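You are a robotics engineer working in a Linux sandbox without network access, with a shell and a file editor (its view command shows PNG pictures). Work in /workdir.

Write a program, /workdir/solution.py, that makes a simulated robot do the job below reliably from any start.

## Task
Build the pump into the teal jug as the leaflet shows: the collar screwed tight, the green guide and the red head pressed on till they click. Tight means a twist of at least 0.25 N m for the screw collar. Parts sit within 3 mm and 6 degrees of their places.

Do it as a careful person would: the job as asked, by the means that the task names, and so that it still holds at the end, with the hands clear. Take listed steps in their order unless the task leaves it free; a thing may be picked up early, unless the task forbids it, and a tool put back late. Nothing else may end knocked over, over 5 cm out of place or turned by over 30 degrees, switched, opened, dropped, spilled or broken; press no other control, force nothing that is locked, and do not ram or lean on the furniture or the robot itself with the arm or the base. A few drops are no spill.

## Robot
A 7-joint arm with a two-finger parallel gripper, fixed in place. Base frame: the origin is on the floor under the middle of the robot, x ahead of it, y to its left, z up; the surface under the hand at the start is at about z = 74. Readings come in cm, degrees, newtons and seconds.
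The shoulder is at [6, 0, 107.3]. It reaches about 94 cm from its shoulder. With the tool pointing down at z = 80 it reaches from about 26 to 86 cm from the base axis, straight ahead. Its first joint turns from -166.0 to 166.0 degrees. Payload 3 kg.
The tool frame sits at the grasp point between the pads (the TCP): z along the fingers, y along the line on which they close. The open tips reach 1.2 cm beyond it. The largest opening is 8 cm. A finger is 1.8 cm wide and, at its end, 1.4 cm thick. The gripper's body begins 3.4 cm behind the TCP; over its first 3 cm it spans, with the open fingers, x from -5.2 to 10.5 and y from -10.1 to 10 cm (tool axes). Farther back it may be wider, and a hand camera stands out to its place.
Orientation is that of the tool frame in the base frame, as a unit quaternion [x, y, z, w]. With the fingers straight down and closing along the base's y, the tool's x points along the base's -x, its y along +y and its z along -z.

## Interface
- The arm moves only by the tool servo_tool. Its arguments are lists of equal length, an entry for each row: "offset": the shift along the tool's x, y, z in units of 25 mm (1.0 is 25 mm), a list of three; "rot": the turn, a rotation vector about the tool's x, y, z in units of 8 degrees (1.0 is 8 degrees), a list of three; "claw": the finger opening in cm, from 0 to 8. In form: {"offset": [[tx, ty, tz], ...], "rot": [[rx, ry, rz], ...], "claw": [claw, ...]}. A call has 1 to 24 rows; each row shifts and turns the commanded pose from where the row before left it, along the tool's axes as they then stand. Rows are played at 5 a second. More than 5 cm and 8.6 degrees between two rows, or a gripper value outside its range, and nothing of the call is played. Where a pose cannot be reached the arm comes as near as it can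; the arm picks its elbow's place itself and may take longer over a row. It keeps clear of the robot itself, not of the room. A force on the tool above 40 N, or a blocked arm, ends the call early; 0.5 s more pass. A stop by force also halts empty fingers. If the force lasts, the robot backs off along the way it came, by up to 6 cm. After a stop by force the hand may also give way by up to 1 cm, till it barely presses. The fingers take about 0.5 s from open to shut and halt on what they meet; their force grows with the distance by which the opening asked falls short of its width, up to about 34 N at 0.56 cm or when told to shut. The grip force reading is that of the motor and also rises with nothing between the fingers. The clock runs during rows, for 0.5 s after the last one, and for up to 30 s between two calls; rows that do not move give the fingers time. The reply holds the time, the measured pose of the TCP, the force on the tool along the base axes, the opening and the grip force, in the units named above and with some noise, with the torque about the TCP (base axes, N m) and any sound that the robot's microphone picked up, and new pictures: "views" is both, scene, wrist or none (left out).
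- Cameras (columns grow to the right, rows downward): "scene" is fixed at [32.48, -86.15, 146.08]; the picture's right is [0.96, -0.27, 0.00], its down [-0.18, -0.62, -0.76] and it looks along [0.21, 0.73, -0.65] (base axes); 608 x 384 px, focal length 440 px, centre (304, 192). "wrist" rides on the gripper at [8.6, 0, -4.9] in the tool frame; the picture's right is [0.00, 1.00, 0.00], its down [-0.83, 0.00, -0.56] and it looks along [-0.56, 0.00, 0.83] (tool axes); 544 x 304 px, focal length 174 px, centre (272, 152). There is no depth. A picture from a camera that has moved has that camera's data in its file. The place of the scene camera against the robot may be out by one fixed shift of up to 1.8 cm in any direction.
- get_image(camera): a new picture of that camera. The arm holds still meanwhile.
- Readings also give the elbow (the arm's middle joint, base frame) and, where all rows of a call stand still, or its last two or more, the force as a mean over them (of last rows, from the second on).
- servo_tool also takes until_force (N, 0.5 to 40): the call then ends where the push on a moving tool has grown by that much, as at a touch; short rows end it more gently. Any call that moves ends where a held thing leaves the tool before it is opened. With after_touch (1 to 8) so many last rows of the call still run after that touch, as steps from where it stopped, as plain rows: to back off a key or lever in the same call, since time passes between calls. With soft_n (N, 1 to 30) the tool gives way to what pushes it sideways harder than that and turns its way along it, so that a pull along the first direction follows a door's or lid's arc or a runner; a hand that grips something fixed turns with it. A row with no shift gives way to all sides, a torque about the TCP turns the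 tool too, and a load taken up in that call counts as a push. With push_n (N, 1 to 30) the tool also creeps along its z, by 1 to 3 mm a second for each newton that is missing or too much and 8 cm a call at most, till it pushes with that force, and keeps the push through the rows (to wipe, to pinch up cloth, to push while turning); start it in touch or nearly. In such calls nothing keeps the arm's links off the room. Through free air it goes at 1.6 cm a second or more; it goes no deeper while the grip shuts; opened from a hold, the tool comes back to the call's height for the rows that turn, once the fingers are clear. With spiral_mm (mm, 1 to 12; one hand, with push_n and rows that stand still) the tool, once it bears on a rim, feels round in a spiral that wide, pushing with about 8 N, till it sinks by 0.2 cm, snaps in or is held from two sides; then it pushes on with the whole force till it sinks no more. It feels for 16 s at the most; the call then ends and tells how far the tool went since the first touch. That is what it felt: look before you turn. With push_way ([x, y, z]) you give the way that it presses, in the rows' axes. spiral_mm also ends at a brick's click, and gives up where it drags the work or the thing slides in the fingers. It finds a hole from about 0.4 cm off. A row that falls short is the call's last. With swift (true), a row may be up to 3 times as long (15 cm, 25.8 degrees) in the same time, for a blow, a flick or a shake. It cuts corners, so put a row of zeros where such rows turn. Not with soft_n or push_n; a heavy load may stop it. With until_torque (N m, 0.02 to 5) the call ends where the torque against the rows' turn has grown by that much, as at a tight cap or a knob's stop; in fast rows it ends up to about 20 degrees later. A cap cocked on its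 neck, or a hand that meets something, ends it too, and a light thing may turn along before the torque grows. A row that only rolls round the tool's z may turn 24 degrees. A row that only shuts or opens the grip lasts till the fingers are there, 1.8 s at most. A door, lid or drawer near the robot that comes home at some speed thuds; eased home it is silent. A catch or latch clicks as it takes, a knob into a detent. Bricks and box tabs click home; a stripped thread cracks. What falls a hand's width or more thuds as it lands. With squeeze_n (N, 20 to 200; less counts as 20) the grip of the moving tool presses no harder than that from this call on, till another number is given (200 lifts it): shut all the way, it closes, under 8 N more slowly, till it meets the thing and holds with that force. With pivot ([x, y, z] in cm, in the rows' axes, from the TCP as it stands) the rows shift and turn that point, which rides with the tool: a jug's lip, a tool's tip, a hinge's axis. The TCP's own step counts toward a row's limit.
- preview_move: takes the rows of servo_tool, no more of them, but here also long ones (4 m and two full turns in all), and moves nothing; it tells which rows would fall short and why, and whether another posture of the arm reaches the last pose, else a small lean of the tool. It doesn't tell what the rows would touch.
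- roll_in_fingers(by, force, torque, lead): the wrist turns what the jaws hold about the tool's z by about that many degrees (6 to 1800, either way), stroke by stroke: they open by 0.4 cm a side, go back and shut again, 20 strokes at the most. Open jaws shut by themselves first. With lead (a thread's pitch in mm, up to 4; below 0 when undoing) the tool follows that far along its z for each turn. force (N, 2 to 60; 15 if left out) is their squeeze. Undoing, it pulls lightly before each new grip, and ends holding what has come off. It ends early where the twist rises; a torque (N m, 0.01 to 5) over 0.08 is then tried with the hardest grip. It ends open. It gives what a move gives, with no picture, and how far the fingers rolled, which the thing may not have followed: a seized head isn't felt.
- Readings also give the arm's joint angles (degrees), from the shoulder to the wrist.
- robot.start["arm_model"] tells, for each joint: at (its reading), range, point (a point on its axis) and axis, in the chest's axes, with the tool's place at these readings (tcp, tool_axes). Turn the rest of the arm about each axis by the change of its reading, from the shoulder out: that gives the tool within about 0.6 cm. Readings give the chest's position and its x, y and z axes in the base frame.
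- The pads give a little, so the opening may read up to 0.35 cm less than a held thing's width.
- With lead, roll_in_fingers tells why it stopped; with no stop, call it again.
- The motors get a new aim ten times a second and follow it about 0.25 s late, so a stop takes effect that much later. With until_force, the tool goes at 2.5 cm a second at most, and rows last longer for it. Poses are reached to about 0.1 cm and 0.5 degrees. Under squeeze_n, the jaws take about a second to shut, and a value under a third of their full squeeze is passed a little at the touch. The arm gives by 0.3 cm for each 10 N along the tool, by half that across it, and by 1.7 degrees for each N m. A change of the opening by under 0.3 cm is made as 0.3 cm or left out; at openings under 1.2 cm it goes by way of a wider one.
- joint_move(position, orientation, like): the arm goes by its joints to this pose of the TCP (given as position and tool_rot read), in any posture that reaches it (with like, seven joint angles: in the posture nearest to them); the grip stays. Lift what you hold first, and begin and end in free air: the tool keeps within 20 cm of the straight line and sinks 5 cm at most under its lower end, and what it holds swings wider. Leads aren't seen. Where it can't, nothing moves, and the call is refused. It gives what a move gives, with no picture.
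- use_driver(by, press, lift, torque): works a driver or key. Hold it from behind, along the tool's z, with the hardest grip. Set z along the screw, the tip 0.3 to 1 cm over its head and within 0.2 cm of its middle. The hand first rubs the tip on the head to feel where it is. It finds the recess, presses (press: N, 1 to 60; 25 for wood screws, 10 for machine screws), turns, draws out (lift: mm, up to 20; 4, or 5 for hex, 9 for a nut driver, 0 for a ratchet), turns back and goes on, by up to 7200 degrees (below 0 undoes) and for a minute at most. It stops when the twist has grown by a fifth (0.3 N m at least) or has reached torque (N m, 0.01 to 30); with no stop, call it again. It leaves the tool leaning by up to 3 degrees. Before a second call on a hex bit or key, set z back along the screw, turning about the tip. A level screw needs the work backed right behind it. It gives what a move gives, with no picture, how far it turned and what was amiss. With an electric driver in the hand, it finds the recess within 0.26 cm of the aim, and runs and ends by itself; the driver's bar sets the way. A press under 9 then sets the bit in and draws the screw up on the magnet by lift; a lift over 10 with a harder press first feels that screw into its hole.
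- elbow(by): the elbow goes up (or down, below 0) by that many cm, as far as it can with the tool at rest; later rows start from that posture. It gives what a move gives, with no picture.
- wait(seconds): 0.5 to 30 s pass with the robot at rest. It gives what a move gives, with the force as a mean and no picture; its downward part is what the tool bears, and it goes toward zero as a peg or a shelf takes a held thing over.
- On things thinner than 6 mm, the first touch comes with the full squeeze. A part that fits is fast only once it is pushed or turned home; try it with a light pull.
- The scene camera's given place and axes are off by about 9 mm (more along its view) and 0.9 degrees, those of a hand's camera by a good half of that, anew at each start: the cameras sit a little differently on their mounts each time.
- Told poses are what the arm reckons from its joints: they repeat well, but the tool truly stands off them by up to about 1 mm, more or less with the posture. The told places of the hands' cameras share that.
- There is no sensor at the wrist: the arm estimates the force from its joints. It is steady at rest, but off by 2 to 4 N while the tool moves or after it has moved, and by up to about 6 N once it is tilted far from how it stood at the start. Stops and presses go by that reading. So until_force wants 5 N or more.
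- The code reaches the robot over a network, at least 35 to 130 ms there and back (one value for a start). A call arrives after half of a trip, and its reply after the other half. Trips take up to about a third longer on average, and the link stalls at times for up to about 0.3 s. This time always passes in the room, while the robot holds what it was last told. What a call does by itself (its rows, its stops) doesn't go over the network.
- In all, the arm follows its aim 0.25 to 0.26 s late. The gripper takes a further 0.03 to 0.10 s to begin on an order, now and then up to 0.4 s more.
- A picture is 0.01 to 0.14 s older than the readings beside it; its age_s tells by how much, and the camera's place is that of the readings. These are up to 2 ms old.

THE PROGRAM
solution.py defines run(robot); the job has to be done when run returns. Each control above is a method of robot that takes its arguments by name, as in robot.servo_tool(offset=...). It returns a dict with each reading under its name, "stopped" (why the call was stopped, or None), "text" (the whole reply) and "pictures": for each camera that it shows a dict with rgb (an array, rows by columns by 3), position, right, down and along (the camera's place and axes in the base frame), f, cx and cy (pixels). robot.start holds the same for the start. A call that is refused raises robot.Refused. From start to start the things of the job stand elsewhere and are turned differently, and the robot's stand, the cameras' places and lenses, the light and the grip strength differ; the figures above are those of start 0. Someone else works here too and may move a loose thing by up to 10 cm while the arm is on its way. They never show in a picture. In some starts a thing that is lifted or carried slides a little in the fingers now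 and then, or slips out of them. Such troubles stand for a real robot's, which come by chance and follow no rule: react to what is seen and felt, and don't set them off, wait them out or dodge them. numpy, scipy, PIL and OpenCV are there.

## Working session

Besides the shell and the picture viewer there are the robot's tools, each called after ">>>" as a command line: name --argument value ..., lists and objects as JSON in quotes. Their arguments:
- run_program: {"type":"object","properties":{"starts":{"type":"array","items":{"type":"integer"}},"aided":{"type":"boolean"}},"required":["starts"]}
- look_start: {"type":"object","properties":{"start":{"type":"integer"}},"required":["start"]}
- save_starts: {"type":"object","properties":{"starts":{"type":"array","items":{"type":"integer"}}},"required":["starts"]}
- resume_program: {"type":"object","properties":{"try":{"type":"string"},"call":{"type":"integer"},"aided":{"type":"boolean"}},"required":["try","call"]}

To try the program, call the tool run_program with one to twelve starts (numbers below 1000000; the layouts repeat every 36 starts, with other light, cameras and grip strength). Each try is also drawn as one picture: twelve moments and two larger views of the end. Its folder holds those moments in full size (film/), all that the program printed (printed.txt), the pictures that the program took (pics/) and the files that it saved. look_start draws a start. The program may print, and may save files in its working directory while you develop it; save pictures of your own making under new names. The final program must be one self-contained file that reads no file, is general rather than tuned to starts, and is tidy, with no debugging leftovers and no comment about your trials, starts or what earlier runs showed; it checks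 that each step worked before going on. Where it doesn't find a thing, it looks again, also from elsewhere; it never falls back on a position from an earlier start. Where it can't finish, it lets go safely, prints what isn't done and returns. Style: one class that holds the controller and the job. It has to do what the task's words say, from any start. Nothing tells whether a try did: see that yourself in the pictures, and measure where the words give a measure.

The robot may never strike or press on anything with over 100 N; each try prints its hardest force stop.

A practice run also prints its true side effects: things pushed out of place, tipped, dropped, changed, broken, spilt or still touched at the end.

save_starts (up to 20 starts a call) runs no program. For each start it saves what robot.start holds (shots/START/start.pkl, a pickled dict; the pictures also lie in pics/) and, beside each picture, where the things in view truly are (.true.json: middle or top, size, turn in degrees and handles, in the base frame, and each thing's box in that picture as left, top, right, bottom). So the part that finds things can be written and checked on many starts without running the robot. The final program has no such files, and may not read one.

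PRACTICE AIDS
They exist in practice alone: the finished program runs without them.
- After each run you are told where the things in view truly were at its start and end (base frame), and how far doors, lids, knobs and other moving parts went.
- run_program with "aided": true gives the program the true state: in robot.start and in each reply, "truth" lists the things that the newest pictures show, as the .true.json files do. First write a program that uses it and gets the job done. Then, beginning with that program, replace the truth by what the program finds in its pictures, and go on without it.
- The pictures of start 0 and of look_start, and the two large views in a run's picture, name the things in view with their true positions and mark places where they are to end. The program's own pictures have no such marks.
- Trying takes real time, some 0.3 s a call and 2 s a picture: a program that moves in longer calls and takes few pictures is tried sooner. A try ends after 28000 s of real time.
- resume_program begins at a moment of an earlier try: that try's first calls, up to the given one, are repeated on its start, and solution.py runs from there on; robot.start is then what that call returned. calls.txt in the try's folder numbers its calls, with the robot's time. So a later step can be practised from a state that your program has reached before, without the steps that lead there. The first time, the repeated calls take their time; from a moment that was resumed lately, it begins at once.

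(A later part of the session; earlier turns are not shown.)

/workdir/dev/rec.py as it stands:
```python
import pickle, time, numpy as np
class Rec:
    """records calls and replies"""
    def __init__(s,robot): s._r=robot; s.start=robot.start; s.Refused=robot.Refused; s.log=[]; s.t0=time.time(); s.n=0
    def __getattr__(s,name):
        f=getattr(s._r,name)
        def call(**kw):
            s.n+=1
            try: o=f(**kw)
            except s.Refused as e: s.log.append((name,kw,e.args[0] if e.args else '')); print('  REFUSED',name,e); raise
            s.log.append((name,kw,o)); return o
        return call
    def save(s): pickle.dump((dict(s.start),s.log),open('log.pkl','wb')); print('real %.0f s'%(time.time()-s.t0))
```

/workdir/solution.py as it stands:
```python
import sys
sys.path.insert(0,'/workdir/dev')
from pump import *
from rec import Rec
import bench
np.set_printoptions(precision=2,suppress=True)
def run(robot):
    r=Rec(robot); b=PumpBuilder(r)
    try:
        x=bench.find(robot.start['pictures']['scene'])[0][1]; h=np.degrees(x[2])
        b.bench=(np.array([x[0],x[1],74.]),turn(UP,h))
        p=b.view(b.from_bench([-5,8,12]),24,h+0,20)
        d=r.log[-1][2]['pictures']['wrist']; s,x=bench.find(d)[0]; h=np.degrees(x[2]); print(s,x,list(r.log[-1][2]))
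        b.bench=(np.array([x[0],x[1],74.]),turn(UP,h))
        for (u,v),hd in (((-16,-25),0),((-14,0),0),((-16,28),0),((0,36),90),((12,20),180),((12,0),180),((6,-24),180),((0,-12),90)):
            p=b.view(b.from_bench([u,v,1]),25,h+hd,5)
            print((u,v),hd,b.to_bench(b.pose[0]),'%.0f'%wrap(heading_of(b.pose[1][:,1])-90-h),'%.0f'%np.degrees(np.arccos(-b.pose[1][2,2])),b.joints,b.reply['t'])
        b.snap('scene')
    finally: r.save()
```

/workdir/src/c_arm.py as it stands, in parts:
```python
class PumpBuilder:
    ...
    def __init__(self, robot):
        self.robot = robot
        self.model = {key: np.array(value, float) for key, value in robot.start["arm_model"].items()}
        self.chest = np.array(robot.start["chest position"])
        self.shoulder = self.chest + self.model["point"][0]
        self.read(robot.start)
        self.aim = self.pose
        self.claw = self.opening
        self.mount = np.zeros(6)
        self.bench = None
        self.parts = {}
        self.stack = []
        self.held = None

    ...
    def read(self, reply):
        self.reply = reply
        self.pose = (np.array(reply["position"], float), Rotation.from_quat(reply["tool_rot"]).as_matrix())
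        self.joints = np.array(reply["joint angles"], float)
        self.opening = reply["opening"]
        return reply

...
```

>>> run_program --starts '[0,1,2,4,5,6,7,8,9,10,11,12]' --aided true

```text
start 0: the program ran to its end; ended at 35 s after 28 calls; force stops 0; side effects: none; picture: runs/009_start0/film.png
truly, at the start (base frame, cm): neck seal middle [77.4, 14.5, 74.7], turned -98.0 degrees; pump barrel middle [74.7, -7.3, 75.3], turned 6.0 degrees; pump spring middle [51.9, 17.1, 76.0], turned 109.0 degrees; pump piston middle [58.1, 8.1, 77.5], turned 4.0 degrees; dose ring middle [69.7, -31.4, 74.6], turned 82.0 degrees; screw collar middle [45.7, -19.1, 75.0], turned -36.0 degrees; stem guide middle [57.0, -27.8, 74.8], turned 65.0 degrees; pump head middle [59.9, -47.5, 75.2], turned 131.0 degrees
truly, at the end (base frame, cm): pump barrel middle [74.7, -7.3, 75.3], turned 6.0 degrees; pump spring middle [51.9, 17.1, 76.0], turned 109.0 degrees; pump piston middle [58.1, 8.1, 77.5], turned 4.0 degrees; dose ring middle [69.7, -31.4, 74.6], turned 82.0 degrees; screw collar middle [45.7, -19.1, 75.0], turned -36.0 degrees; stem guide middle [57.0, -27.8, 74.8], turned 65.0 degrees; pump head middle [59.9, -47.5, 75.2], turned 131.0 degrees; teal quart jug middle [61.8, -15.0, 81.0], turned -90.0 degrees; pump leaflet middle [93.3, -10.3, 87.3], turned -86.0 degrees
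2.128145217895508 [ 61.68 -13.99   0.  ] ['stopped', 'text', 'taken', 'truth', 'pictures']
(-16, -25) 0 [-11.67 -24.98  18.11] 0 22 [-35.1  26.6  -2.8 102.5 -12.9  69.1 -31.6] 7.9
(-14, 0) 0 [-9.65  0.03 18.18] -0 22 [-14.5  12.3  -0.5 123.6  -6.   65.7 -11.6] 11.9
(-16, 28) 0 [-11.58  28.    18.17] -0 22 [ 15.3   9.3   0.3 127.9   6.5  64.1  11.6] 16.2
(0, 36) 90 [ 0.   40.36 18.14] 90 22 [ 32.7  27.4  -2.6 102.2 -20.1  63.2 -48.9] 19.5
(12, 20) 180 [ 7.59 20.   18.17] 180 22 [   7.3   19.6   -2.1  124.4   -5.6   14.1 -169.4] 24.2
(12, 0) 180 [ 7.68  0.   18.17] -180 22 [ -19.6   21.6    7.4  121.     8.2   16.3 -200.9] 27.0
(6, -24) 180 [  1.65 -24.02  18.2 ] 180 22 [ -77.5   37.9   45.3  108.5  -24.3   27.9 -202.7] 30.6
(0, -12) 90 [-0.   -7.62 18.19] 90 22 [-13.8  17.7  -4.1 120.5 -32.2  39.2 -83. ] 35.3
real 30 s

start 1: the program ran to its end; ended at 34 s after 28 calls; force stops 0; side effects: none; picture: runs/009_start1/film.png
truly, at the start (base frame, cm): neck seal middle [45.7, 72.3, 74.7], turned -81.0 degrees; pump barrel middle [24.7, 55.9, 75.3], turned -160.0 degrees; valve ball middle [52.3, 62.4, 74.6], turned 172.0 degrees; pump spring middle [18.0, 78.5, 76.0], turned -97.0 degrees; pump piston middle [36.9, 48.1, 77.5], turned 139.0 degrees; dose ring middle [51.0, 42.1, 74.6], turned -95.0 degrees; screw collar middle [66.9, 46.9, 75.0], turned 5.0 degrees; stem guide middle [58.6, 52.2, 74.8], turned -39.0 degrees; pump head middle [41.4, 36.8, 75.2], turned 75.0 degrees
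truly, at the end (base frame, cm): neck seal middle [45.7, 72.3, 74.7], turned -81.0 degrees; pump barrel middle [24.7, 55.9, 75.3], turned -160.0 degrees; valve ball middle [52.3, 62.4, 74.6], turned 172.0 degrees; pump piston middle [36.9, 48.1, 77.5], turned 139.0 degrees; dose ring middle [51.0, 42.1, 74.6], turned -95.0 degrees; screw collar middle [66.9, 46.9, 75.0], turned 5.0 degrees; stem guide middle [58.6, 52.2, 74.8], turned -39.0 degrees; pump head middle [41.4, 36.8, 75.2], turned 75.0 degrees; teal quart jug middle [43.7, 57.8, 81.0], turned -45.0 degrees; pump leaflet middle [69.8, 73.0, 87.3], turned -37.0 degrees
2.261648178100586 [43.77 57.96  0.81] ['stopped', 'text', 'taken', 'truth', 'pictures']
(-16, -25) 0 [-11.65 -25.02  18.2 ] 0 22 [ 35.2  27.    0.2 100.9  -4.5  73.8  -8.8] 7.8
(-14, 0) 0 [-9.67  0.02 18.18] -0 22 [56.  30.5  1.5 95.2  3.7 75.9  9.8] 10.4
(-16, 28) 0 [-11.63  27.97  18.17] -0 22 [76.6 48.7  3.4 65.   9.5 85.1 30.8] 13.2
(0, 36) 90 [-3.82 38.2  18.14] 150 22 [ 89.8  61.8  -1.8  46.4 -21.2  66.6 -99.4] 18.3
(12, 20) 180 [ 7.62 20.01 18.2 ] 180 22 [  73.8   51.1   -4.4   69.2   -9.2   40.  -148.4] 21.5
(12, 0) 180 [ 7.59 -0.01 18.16] 180 22 [  57.5   38.9   -1.7   91.3   -5.6   28.4 -165.3] 24.1
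(6, -24) 180 [  1.62 -23.98  18.21] -180 22 [  31.3   29.3    6.   108.3    2.3   20.7 -192.5] 28.3
(0, -12) 90 [ 0.01 -7.7  18.19] 90 22 [ 58.9  34.7  -4.3  91.6 -22.3  59.2 -68.4] 33.3
real 26 s

start 2: the program ran to its end; ended at 35 s after 28 calls; force stops 0; side effects: none; picture: runs/009_start2/film.png
truly, at the start (base frame, cm): neck seal middle [60.6, 47.3, 74.7], turned 103.0 degrees; pump barrel middle [30.8, 70.6, 75.9], turned 135.0 degrees; pump spring middle [9.2, 67.4, 76.0], turned -177.0 degrees; pump piston middle [14.3, 56.6, 77.5], turned 96.0 degrees; dose ring middle [44.4, 69.0, 74.6], turned -83.0 degrees; screw collar middle [42.3, 33.2, 75.0], turned -73.0 degrees; stem guide middle [60.0, 32.3, 74.8], turned -60.0 degrees; pump head middle [69.2, 41.6, 75.2], turned -171.0 degrees; teal quart jug middle [43.7, 50.8, 81.0], turned -45.0 degrees
truly, at the end (base frame, cm): neck seal middle [60.6, 47.3, 74.7], turned 103.0 degrees; pump barrel middle [30.8, 70.6, 75.9], turned 135.0 degrees; pump spring middle [9.2, 67.4, 76.0], turned -177.0 degrees; pump piston middle [14.3, 56.6, 77.5], turned 96.0 degrees; dose ring middle [44.4, 69.0, 74.6], turned -83.0 degrees; screw collar middle [42.3, 33.2, 75.0], turned -73.0 degrees; stem guide middle [60.0, 32.3, 74.8], turned -60.0 degrees; pump head middle [69.2, 41.6, 75.2], turned -171.0 degrees; teal quart jug middle [43.7, 50.8, 81.0], turned -45.0 degrees; pump leaflet middle [61.3, 73.9, 87.3], turned -39.0 degrees
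1.9267354011535645 [43.85 50.74  0.8 ] ['stopped', 'text', 'taken', 'truth', 'pictures']
(-16, -25) 0 [-11.66 -25.04  18.19] 0 22 [ 31.1  20.6  -1.6 111.2  -6.   69.5 -13.2] 7.7
(-14, 0) 0 [-9.62 -0.01 18.16] 0 22 [ 51.6  21.    2.3 110.4   2.2  70.4   6.9] 11.7
(-16, 28) 0 [-11.62  28.01  18.19] -0 22 [75.6 33.8  2.7 90.3 10.4 74.8 28. ] 14.3
(0, 36) 90 [-0.51 37.88 18.66] 105 14 [ 85.9  60.2  -1.   45.1 -12.1  80.7 -62.7] 18.4
(12, 20) 180 [ 7.64 20.02 18.17] 180 22 [  72.8   38.1   -5.3   92.4  -10.8   29.9 -148. ] 22.3
(12, 0) 180 [ 7.63 -0.   18.22] -180 22 [  51.6   29.7    0.8  107.2   -7.5   21.6 -167.1] 25.1
(6, -24) 180 [  1.59 -23.98  18.14] 180 22 [  23.    23.6    9.1  118.     6.    17.5 -200.2] 29.3
(0, -12) 90 [-0.03 -7.62 18.2 ] 90 22 [ 55.7  25.2  -5.  107.2 -25.2  52.6 -68.3] 34.4
real 27 s

start 4: the program ran to its end; ended at 35 s after 28 calls; force stops 0; side effects: none; picture: runs/009_start4/film.png
truly, at the start (base frame, cm): neck seal middle [53.7, 27.2, 74.7], turned 96.0 degrees; pump barrel middle [61.7, 45.6, 75.3], turned -179.0 degrees; pump spring middle [78.9, 39.4, 76.0], turned 155.0 degrees; pump piston middle [85.3, 12.0, 77.5], turned 22.0 degrees; dose ring middle [85.3, 4.7, 74.6], turned -8.0 degrees; screw collar middle [65.5, 20.5, 75.0], turned -134.0 degrees; stem guide middle [64.7, -4.9, 74.8], turned -3.0 degrees; pump head middle [70.1, -16.2, 75.2], turned -122.0 degrees
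truly, at the end (base frame, cm): neck seal middle [53.7, 27.2, 74.7], turned 96.0 degrees; pump barrel middle [61.7, 45.6, 75.3], turned -179.0 degrees; pump spring middle [78.9, 39.4, 76.0], turned 155.0 degrees; pump piston middle [85.3, 12.0, 77.5], turned 22.0 degrees; dose ring middle [85.3, 4.7, 74.6], turned -8.0 degrees; screw collar middle [65.5, 20.5, 75.0], turned -134.0 degrees; stem guide middle [64.7, -4.9, 74.8], turned -3.0 degrees; pump head middle [70.1, -16.2, 75.2], turned -122.0 degrees; teal quart jug middle [71.8, 5.0, 81.0], turned -90.0 degrees; pump leaflet middle [101.9, -1.0, 87.3], turned -96.0 degrees
2.0717837810516357 [72.09  4.71 -0.  ] ['stopped', 'text', 'taken', 'truth', 'pictures']
(-16, -25) 0 [-11.63 -25.02  18.19] 0 22 [-17.   27.1  -1.5 100.9  -6.4  72.9 -15.3] 9.0
(-14, 0) 0 [-9.64  0.02 18.19] -0 22 [  4.1  25.6   0.2 103.1   1.7  73.2   3.7] 12.9
(-16, 28) 0 [-11.58  28.02  18.18] 0 22 [26.  36.2  2.5 86.1  9.  77.4 24.9] 16.9
(0, 36) 90 [-0.51 37.82 18.63] 105 14 [ 36.4  63.8  -0.7  38.8 -12.5  82.8 -66.5] 20.9
(12, 20) 180 [ 7.65 20.04 18.19] 180 22 [  20.2   41.3   -1.3   86.8  -11.8   31.7 -151.3] 24.8
(12, 0) 180 [ 7.61 -0.04 18.16] 180 22 [   4.4   34.2   -0.8   99.8   -2.3   24.2 -173.9] 27.3
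(6, -24) 180 [  1.62 -24.02  18.18] -180 22 [ -25.5   29.4    9.8  108.3    4.7   21.6 -201.8] 30.1
(0, -12) 90 [-0.02 -7.66 18.17] 90 22 [  6.7  29.9  -5.2 100.  -24.2  53.5 -72.8] 35.0
real 31 s

start 5: the program ran to its end; ended at 42 s after 28 calls; force stops 0; side effects: none; picture: runs/009_start5/film.png
truly, at the start (base frame, cm): neck seal middle [73.5, 13.3, 74.7], turned 12.0 degrees; pump barrel middle [81.4, 6.6, 75.3], turned 3.0 degrees; pump spring middle [71.9, -23.7, 76.0], turned -172.0 degrees; pump piston middle [66.9, 11.6, 77.5], turned -121.0 degrees; dose ring middle [49.0, -20.5, 74.6], turned -47.0 degrees; screw collar middle [62.9, -45.7, 75.0], turned 80.0 degrees; stem guide middle [54.7, -41.1, 74.8], turned -106.0 degrees; pump head middle [67.3, -57.6, 75.2], turned 69.0 degrees
truly, at the end (base frame, cm): neck seal middle [73.5, 13.3, 74.7], turned 12.0 degrees; pump barrel middle [81.4, 6.6, 75.3], turned 3.0 degrees; valve ball middle [70.6, -32.0, 74.6], turned -28.0 degrees; pump spring middle [71.9, -23.7, 76.0], turned -172.0 degrees; pump piston middle [66.9, 11.6, 77.5], turned -121.0 degrees; dose ring middle [49.0, -20.5, 74.6], turned -47.0 degrees; screw collar middle [62.9, -45.7, 75.0], turned 80.0 degrees; stem guide middle [54.7, -41.1, 74.8], turned -106.0 degrees; pump head middle [67.3, -57.6, 75.2], turned 69.0 degrees; teal quart jug middle [61.8, -25.0, 81.0], turned -90.0 degrees; pump leaflet middle [90.9, -31.0, 87.3], turned -101.0 degrees
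2.2357802391052246 [ 61.89 -24.37   0.02] ['stopped', 'text', 'taken', 'truth', 'pictures']
(-16, -25) 0 [-11.67 -25.04  18.23] -0 22 [-41.9  39.4  -2.5  81.3 -14.1  75.5 -39.4] 9.5
(-14, 0) 0 [-9.61  0.01 18.19] -0 22 [-24.   17.8  -0.9 115.6 -10.1  66.9 -20.2] 12.4
(-16, 28) 0 [-11.63  28.    18.17] 0 22 [  3.2   6.2   0.8 132.    1.2  63.4   2.2] 15.2
(0, 36) 90 [-0.   40.36 18.18] 90 22 [ 24.4  19.6  -3.2 115.  -23.8  55.8 -54.4] 18.5
(12, 20) 180 [ 7.66 20.03 18.12] -180 22 [  -8.7   19.5    4.9  124.7    1.5   13.9 -187. ] 23.5
(12, 0) 180 [ 7.66  0.   18.2 ] -180 22 [ -45.9   28.4   25.1  113.1   -5.9   21.1 -201.8] 26.5
(6, -24) 180 [  1.71 -25.12  18.1 ] -165 22 [-47.8  42.5   5.7  81.7  21.   46.6 106.6] 35.6
(0, -12) 90 [-0.   -7.68 18.22] 90 22 [-21.9  23.6  -5.4 112.5 -28.9  37.2 -95.4] 42.3
real 34 s

start 6: the program crashed; ended at 3 s after 2 calls; force stops 0; side effects: none; picture: runs/009_start6/film.png
truly, at the start (base frame, cm): neck seal middle [43.0, 53.7, 74.7], turned 85.0 degrees; pump barrel middle [53.2, 46.6, 75.3], turned 104.0 degrees; valve ball middle [55.6, 59.3, 74.6], turned 64.0 degrees; pump spring middle [72.3, 55.1, 76.0], turned 73.0 degrees; pump piston middle [73.7, 41.6, 77.5], turned 61.0 degrees; dose ring middle [73.8, 30.1, 74.6], turned -139.0 degrees; screw collar middle [57.3, 20.7, 75.0], turned 59.0 degrees; stem guide middle [71.3, 21.4, 74.8], turned 128.0 degrees; pump head middle [68.5, 14.9, 75.2], turned 1.0 degrees; teal quart jug middle [61.8, 35.0, 81.0], turned -90.0 degrees
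truly, at the end (base frame, cm): neck seal middle [43.0, 53.7, 74.7], turned 85.0 degrees; pump barrel middle [53.2, 46.6, 75.3], turned 104.0 degrees; valve ball middle [55.6, 59.3, 74.6], turned 64.0 degrees; pump spring middle [72.3, 55.1, 76.0], turned 73.0 degrees; pump piston middle [73.7, 41.6, 77.5], turned 61.0 degrees; dose ring middle [73.8, 30.1, 74.6], turned -139.0 degrees; screw collar middle [57.3, 20.7, 75.0], turned 59.0 degrees; stem guide middle [71.3, 21.4, 74.8], turned 128.0 degrees; pump head middle [68.5, 14.9, 75.2], turned 1.0 degrees; teal quart jug middle [61.8, 35.0, 81.0], turned -90.0 degrees; pump leaflet middle [88.8, 26.9, 87.3], turned -85.0 degrees
  REFUSED servo_tool 8.01 is not a number from 0 to 8
real 2 s
Traceback (most recent call last):
  File "solution.py", line 12, in run
    p=b.view(b.from_bench([-5,8,12]),24,h+0,20)
  File "/workdir/dev/pump.py", line 336, in view
    self.move(rest=1)
    ~~~~~~~~~^^^^^^^^
  File "/workdir/dev/pump.py", line 254, in move
    self.read(self.robot.servo_tool(offset=offsets[rows], rot=turns[rows], views="none",
              ~~~~~~~~~~~~~~~~~~~~~^^^^^^^^^^^^^^^^^^^^^^^^^^^^^^^^^^^^^^^^^^^^^^^^^^^^^
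  File "/workdir/dev/rec.py", line 9, in call
    try: o=f(**kw)
           ~^^^^^^
Refused: 8.01 is not a number from 0 to 8

start 7: the program ran to its end; ended at 34 s after 28 calls; force stops 0; side effects: none; picture: runs/009_start7/film.png
truly, at the start (base frame, cm): neck seal middle [63.2, 55.9, 74.7], turned -55.0 degrees; pump barrel middle [42.6, 42.1, 75.3], turned 35.0 degrees; valve ball middle [58.3, 35.6, 74.6], turned -122.0 degrees; pump spring middle [37.8, 59.8, 76.0], turned -162.0 degrees; pump piston middle [34.3, 55.0, 77.5], turned -10.0 degrees; dose ring middle [57.1, 62.8, 74.6], turned -21.0 degrees; screw collar middle [67.8, 22.9, 75.0], turned 151.0 degrees; stem guide middle [63.3, 39.7, 74.8], turned -141.0 degrees; pump head middle [49.4, 31.2, 75.2], turned 127.0 degrees
truly, at the end (base frame, cm): neck seal middle [63.2, 55.9, 74.7], turned -55.0 degrees; pump barrel middle [42.6, 42.1, 75.3], turned 35.0 degrees; valve ball middle [58.3, 35.6, 74.6], turned -122.0 degrees; pump spring middle [37.8, 59.8, 76.0], turned -162.0 degrees; pump piston middle [34.3, 55.0, 77.5], turned -10.0 degrees; dose ring middle [57.1, 62.8, 74.6], turned -21.0 degrees; screw collar middle [67.8, 22.9, 75.0], turned 151.0 degrees; stem guide middle [63.3, 39.7, 74.8], turned -141.0 degrees; pump head middle [49.4, 31.2, 75.2], turned 127.0 degrees; teal quart jug middle [54.3, 47.2, 81.0], turned -45.0 degrees; pump leaflet middle [78.8, 65.9, 87.3], turned -38.0 degrees
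2.143388509750366 [54.36 47.33  0.79] ['stopped', 'text', 'taken', 'truth', 'pictures']
(-16, -25) 0 [-11.6  -25.    18.18] -0 22 [ 23.3  33.5  -0.6  90.5  -8.1  76.6 -19.4] 8.3
(-14, 0) 0 [-9.67  0.01 18.17] -0 22 [43.1 27.9  1.4 99.5 -0.9 74.6 -0.5] 11.0
(-16, 28) 0 [-11.66  28.01  18.15] -0 22 [66.1 33.7  2.9 90.3  7.2 76.4 20.4] 13.6
(0, 36) 90 [-0.06 37.93 18.62] 90 14 [ 76.9  59.5   0.1  46.1 -12.1  81.8 -56.1] 17.4
(12, 20) 180 [ 7.63 20.   18.22] -180 22 [  59.7   40.6    0.1   88.2  -10.7   30.3 -157.5] 21.7
(12, 0) 180 [ 7.62 -0.02 18.14] -180 22 [  41.8   36.5    2.9   95.9   -2.6   25.7 -179.6] 24.2
(6, -24) 180 [  1.65 -24.    18.21] -180 22 [  11.1   35.4   15.2   98.8    0.2   26.4 -203.8] 28.6
(0, -12) 90 [-0.01 -7.63 18.15] 90 22 [ 46.7  32.6  -5.1  96.  -23.9  52.9 -78.4] 33.5
real 27 s

start 8: the program ran to its end; ended at 32 s after 28 calls; force stops 0; side effects: none; picture: runs/009_start8/film.png
truly, at the start (base frame, cm): neck seal middle [61.0, 40.0, 74.7], turned 155.0 degrees; pump barrel middle [41.0, 45.7, 75.3], turned 80.0 degrees; valve ball middle [29.5, 58.2, 74.6], turned 104.0 degrees; pump spring middle [30.8, 69.2, 76.0], turned -31.0 degrees; pump piston middle [37.7, 61.3, 77.5], turned 45.0 degrees; dose ring middle [70.5, 52.7, 74.6], turned 140.0 degrees; screw collar middle [66.0, 60.1, 75.0], turned 51.0 degrees; stem guide middle [77.1, 22.5, 74.8], turned -134.0 degrees; pump head middle [67.6, 34.9, 75.2], turned -124.0 degrees; teal quart jug middle [54.3, 54.3, 81.0], turned -45.0 degrees
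truly, at the end (base frame, cm): neck seal middle [61.0, 40.0, 74.7], turned 155.0 degrees; pump barrel middle [41.0, 45.7, 75.3], turned 80.0 degrees; valve ball middle [29.5, 58.2, 74.6], turned 104.0 degrees; pump spring middle [30.8, 69.2, 76.0], turned -31.0 degrees; pump piston middle [37.7, 61.3, 77.5], turned 45.0 degrees; dose ring middle [70.5, 52.7, 74.6], turned 140.0 degrees; screw collar middle [66.0, 60.1, 75.0], turned 51.0 degrees; stem guide middle [77.1, 22.5, 74.8], turned -134.0 degrees; pump head middle [67.6, 34.9, 75.2], turned -124.0 degrees; teal quart jug middle [54.3, 54.3, 81.0], turned -45.0 degrees; pump leaflet middle [81.4, 69.1, 87.3], turned -41.0 degrees
2.13744854927063 [54.42 54.03  0.79] ['stopped', 'text', 'taken', 'truth', 'pictures']
(-16, -25) 0 [-11.61 -25.    18.21] 0 22 [ 28.4  39.   -0.7  81.1  -6.3  80.9 -15.6] 6.9
(-14, 0) 0 [-9.66 -0.01 18.19] 0 22 [47.1 36.5  1.4 85.2  0.3 80.1  2.9] 9.5
(-16, 28) 0 [-11.62  28.    18.19] 0 22 [68.  47.2  3.3 67.2  6.7 85.5 23.6] 13.6
(0, 36) 90 [-3.07 39.08 18.16] 135 22 [ 81.9  64.   -0.9  41.7 -21.9  72.  -92.6] 18.2
(12, 20) 180 [ 7.65 20.01 18.2 ] 180 22 [  62.1   53.2    0.7   65.5  -10.5   40.5 -156.2] 21.7
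(12, 0) 180 [ 7.63 -0.   18.16] -180 22 [  46.    45.3    2.5   80.2   -4.6   32.6 -174.8] 24.1
(6, -24) 180 [  1.59 -23.97  18.18] -180 22 [  24.2   39.6    6.2   90.2    4.8   29.7 -200.9] 26.8
(0, -12) 90 [ 0.   -7.62 18.19] 90 22 [ 50.5  41.3  -5.   81.  -21.7  60.1 -77.3] 31.7
real 26 s

start 9: the program ran to its end; ended at 36 s after 28 calls; force stops 0; side effects: none; picture: runs/009_start9/film.png
truly, at the start (base frame, cm): neck seal middle [73.4, -6.4, 74.7], turned 32.0 degrees; pump barrel middle [70.9, 11.7, 75.5], turned 141.0 degrees; valve ball middle [46.1, 7.5, 74.6], turned -170.0 degrees; pump spring middle [78.5, 35.1, 76.0], turned -149.0 degrees; pump piston middle [59.6, 33.8, 77.5], turned -113.0 degrees; dose ring middle [65.7, -15.6, 74.6], turned -68.0 degrees; screw collar middle [72.0, -19.8, 75.0], turned 158.0 degrees; stem guide middle [57.6, -15.5, 74.8], turned 15.0 degrees; pump head middle [51.5, 2.7, 75.2], turned 62.0 degrees; teal quart jug middle [61.8, 0.0, 81.0], turned -90.0 degrees
truly, at the end (base frame, cm): neck seal middle [73.4, -6.4, 74.7], turned 32.0 degrees; pump barrel middle [70.9, 11.7, 75.5], turned 141.0 degrees; valve ball middle [46.1, 7.5, 74.6], turned -170.0 degrees; pump spring middle [78.5, 35.1, 76.0], turned -149.0 degrees; pump piston middle [59.6, 33.8, 77.5], turned -113.0 degrees; dose ring middle [65.7, -15.6, 74.6], turned -68.0 degrees; screw collar middle [72.0, -19.8, 75.0], turned 158.0 degrees; stem guide middle [57.6, -15.5, 74.8], turned 15.0 degrees; pump head middle [51.5, 2.7, 75.2], turned 62.0 degrees; teal quart jug middle [61.8, 0.0, 81.0], turned -90.0 degrees; pump leaflet middle [93.1, 5.6, 87.3], turned -78.0 degrees
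2.1208698749542236 [61.77  0.37  0.01] ['stopped', 'text', 'taken', 'truth', 'pictures']
(-16, -25) 0 [-11.62 -25.01  18.2 ] 0 22 [-23.9  15.1  -2.2 119.7 -10.   65.1 -20.9] 6.0
(-14, 0) 0 [-9.61  0.01 18.23] 0 22 [  0.4   9.6   0.  127.2   0.   65.1   0. ] 10.3
(-16, 28) 0 [-11.62  28.06  18.15] -0 22 [ 27.5  17.5   2.1 116.3  10.7  66.1  23.5] 14.5
(0, 36) 90 [-0.03 40.38 18.18] 90 22 [ 41.6  43.   -1.3  75.5 -16.1  76.7 -43.9] 18.1
(12, 20) 180 [ 7.63 20.04 18.19] 180 22 [  20.4   23.8   -2.8  116.6  -17.1   19.3 -147. ] 22.5
(12, 0) 180 [ 7.61  0.01 18.19] -180 22 [  -2.9   19.5    3.   124.7   -2.9   13.8 -178. ] 26.7
(6, -24) 180 [  1.65 -24.02  18.13] -180 22 [ -56.8   21.7   33.2  125.8   -6.3   16.4 -202.1] 30.4
(0, -12) 90 [-0.02 -7.61 18.21] 90 22 [ -0.3  14.5  -2.7 124.1 -31.1  44.3 -70.4] 35.5
real 31 s

start 10: the program ran to its end; ended at 33 s after 28 calls; force stops 0; side effects: none; picture: runs/009_start10/film.png
truly, at the start (base frame, cm): neck seal middle [57.0, 26.3, 74.7], turned 136.0 degrees; pump barrel middle [42.9, 31.4, 75.3], turned 90.0 degrees; valve ball middle [46.4, 3.0, 74.6], turned 7.0 degrees; pump spring middle [63.4, 33.1, 76.0], turned 124.0 degrees; pump piston middle [49.5, 21.6, 77.5], turned 104.0 degrees; dose ring middle [55.7, -15.0, 74.6], turned -119.0 degrees; screw collar middle [44.3, 7.7, 75.0], turned 167.0 degrees; stem guide middle [73.0, 7.9, 74.8], turned -101.0 degrees; pump head middle [59.7, -4.7, 75.2], turned -173.0 degrees; teal quart jug middle [61.8, 10.0, 81.0], turned -90.0 degrees
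truly, at the end (base frame, cm): neck seal middle [57.0, 26.3, 74.7], turned 136.0 degrees; pump barrel middle [42.9, 31.4, 75.3], turned 90.0 degrees; valve ball middle [46.4, 3.0, 74.6], turned 7.0 degrees; pump spring middle [63.4, 33.1, 76.0], turned 124.0 degrees; pump piston middle [49.5, 21.6, 77.5], turned 104.0 degrees; dose ring middle [55.7, -15.0, 74.6], turned -119.0 degrees; screw collar middle [44.3, 7.7, 75.0], turned 167.0 degrees; stem guide middle [73.0, 7.9, 74.8], turned -101.0 degrees; pump head middle [59.7, -4.7, 75.2], turned -173.0 degrees; teal quart jug middle [61.8, 10.0, 81.0], turned -90.0 degrees; pump leaflet middle [88.3, 11.9, 87.3], turned -90.0 degrees
2.1611154079437256 [61.94 10.58  0.01] ['stopped', 'text', 'taken', 'truth', 'pictures']
(-16, -25) 0 [-11.67 -25.03  18.17] 0 22 [-15.   10.1  -1.  126.8  -6.6  64.2 -12.5] 9.1
(-14, 0) 0 [-9.6   0.   18.23] 0 22 [ 10.4  11.4   1.  124.8   4.2  65.4   8.5] 11.9
(-16, 28) 0 [-11.64  28.03  18.22] 0 22 [ 34.7  26.1   2.9 103.   12.7  69.2  30.6] 14.6
(0, 36) 90 [-0.   37.93 18.64] 90 14 [ 43.3  51.3   0.5  60.1 -10.6  78.6 -43.7] 18.4
(12, 20) 180 [ 7.64 19.98 18.16] 180 22 [  29.    29.6   -3.   106.3  -18.7   25.4 -138.1] 22.4
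(12, 0) 180 [ 7.65  0.01 18.2 ] -180 22 [  11.1   20.9   -2.   122.    -9.4   15.5 -162.6] 25.0
(6, -24) 180 [  1.6  -23.99  18.16] 180 22 [ -27.3   14.5   14.5  132.7    9.5   12.1 -203.1] 28.1
(0, -12) 90 [-0.05 -7.65 18.17] 90 22 [ 11.   15.7  -3.1 121.5 -27.9  49.4 -62.9] 33.2
real 25 s

start 11: the program crashed; ended at 2 s after 2 calls; force stops 0; side effects: none; picture: runs/009_start11/film.png
truly, at the start (base frame, cm): neck seal middle [63.9, 22.1, 74.7], turned -123.0 degrees; pump barrel middle [74.5, 45.6, 75.3], turned 98.0 degrees; pump spring middle [82.7, 6.4, 76.0], turned 129.0 degrees; pump piston middle [77.3, 32.2, 77.5], turned -139.0 degrees; dose ring middle [55.0, 7.3, 74.6], turned 19.0 degrees; screw collar middle [44.2, -15.7, 75.0], turned -143.0 degrees; stem guide middle [79.6, -10.3, 74.8], turned 15.0 degrees; pump head middle [68.3, -14.9, 75.2], turned 54.0 degrees; teal quart jug middle [66.8, 5.0, 81.0], turned -90.0 degrees
truly, at the end (base frame, cm): neck seal middle [63.9, 22.1, 74.7], turned -123.0 degrees; pump barrel middle [74.5, 45.6, 75.3], turned 98.0 degrees; valve ball middle [51.2, 1.5, 74.6], turned 4.0 degrees; pump spring middle [82.7, 6.4, 76.0], turned 129.0 degrees; pump piston middle [77.3, 32.2, 77.5], turned -139.0 degrees; dose ring middle [55.0, 7.3, 74.6], turned 19.0 degrees; screw collar middle [44.2, -15.7, 75.0], turned -143.0 degrees; stem guide middle [79.6, -10.3, 74.8], turned 15.0 degrees; pump head middle [68.3, -14.9, 75.2], turned 54.0 degrees; teal quart jug middle [66.8, 5.0, 81.0], turned -90.0 degrees; pump leaflet middle [97.4, -3.6, 87.3], turned -96.0 degrees
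  REFUSED servo_tool 8.01 is not a number from 0 to 8
real 2 s
Traceback (most recent call last):
  File "solution.py", line 12, in run
    p=b.view(b.from_bench([-5,8,12]),24,h+0,20)
  File "/workdir/dev/pump.py", line 336, in view
    self.move(rest=1)
    ~~~~~~~~~^^^^^^^^
  File "/workdir/dev/pump.py", line 254, in move
    self.read(self.robot.servo_tool(offset=offsets[rows], rot=turns[rows], views="none",
              ~~~~~~~~~~~~~~~~~~~~~^^^^^^^^^^^^^^^^^^^^^^^^^^^^^^^^^^^^^^^^^^^^^^^^^^^^^
  File "/workdir/dev/rec.py", line 9, in call
    try: o=f(**kw)
           ~^^^^^^
Refused: 8.01 is not a number from 0 to 8

start 12: the program ran to its end; ended at 35 s after 28 calls; force stops 0; side effects: none; picture: runs/009_start12/film.png
truly, at the start (base frame, cm): neck seal middle [39.6, 70.4, 74.7], turned -4.0 degrees; pump barrel middle [43.9, 30.1, 75.3], turned -106.0 degrees; pump spring middle [41.5, 59.4, 76.0], turned -126.0 degrees; pump piston middle [52.9, 49.8, 77.5], turned -40.0 degrees; dose ring middle [63.4, 57.8, 74.6], turned -55.0 degrees; screw collar middle [69.7, 26.0, 75.0], turned -104.0 degrees; stem guide middle [72.7, 9.9, 74.8], turned 18.0 degrees; pump head middle [75.4, 31.7, 75.2], turned 156.0 degrees
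truly, at the end (base frame, cm): neck seal middle [39.6, 70.4, 74.7], turned -4.0 degrees; pump barrel middle [43.9, 30.1, 75.3], turned -106.0 degrees; valve ball middle [77.7, 50.6, 74.6], turned 68.0 degrees; pump spring middle [41.5, 59.4, 76.0], turned -126.0 degrees; pump piston middle [52.9, 49.8, 77.5], turned -40.0 degrees; dose ring middle [63.4, 57.8, 74.6], turned -55.0 degrees; screw collar middle [69.7, 26.0, 75.0], turned -104.0 degrees; stem guide middle [72.7, 9.9, 74.8], turned 18.0 degrees; pump head middle [75.4, 31.7, 75.2], turned 156.0 degrees; teal quart jug middle [61.4, 40.2, 81.0], turned -45.0 degrees; pump leaflet middle [82.4, 61.3, 87.3], turned -52.0 degrees
2.1748857498168945 [61.97 39.65  0.79] ['stopped', 'text', 'taken', 'truth', 'pictures']
(-16, -25) 0 [-11.63 -25.03  18.16] 0 22 [ 16.3  42.7  -1.8  75.2  -9.8  81.3 -27.5] 8.0
(-14, 0) 0 [-9.66  0.01 18.19] 0 22 [34.7 29.4  0.2 97.  -4.1 75.2 -8.7] 12.2
(-16, 28) 0 [-11.61  28.01  18.16] 0 22 [57.9 27.7  2.1 99.8  4.6 73.7 12.4] 14.9
(0, 36) 90 [ 0.01 40.34 18.16] 90 22 [ 74.9  50.6  -3.2  63.1 -17.4  77.6 -57.2] 18.5
(12, 20) 180 [ 7.66 20.05 18.16] -180 22 [  50.2   37.1    1.5   94.8   -7.    26.2 -168.5] 23.2
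(12, 0) 180 [ 7.62  0.03 18.16] 180 22 [  31.8   38.     4.9   93.1    1.9   27.4 -191.5] 27.3
(6, -24) 180 [  1.64 -23.99  18.19] -180 22 [  -7.4   46.8   30.5   84.5  -16.5   35.4 -202.5] 30.4
(0, -12) 90 [-0.01 -7.6  18.19] 90 22 [ 36.9  34.5  -4.4  93.4 -24.9  50.3 -86.2] 35.2
real 28 s
```

```bash
cd /workdir; sed -i 's/self.claw = self.opening$/self.claw = 8.0/' src/c_arm.py; cat src/a_head.py src/c_arm.py src/d_survey0.py > dev/pump.py; python3 - <<'E'
s=open('solution.py').read()
s=s.replace("; print(s,x,list(r.log[-1][2]))","").replace("            print((u,v)","            0 and print((u,v)")
open('solution.py','w').write(s)
E
grep -n "claw = " dev/pump.py
```

```text
119:        self.claw = 8.0
246:        self.claw = self.claw if claw is None else float(np.clip(claw, 0, 8))
```

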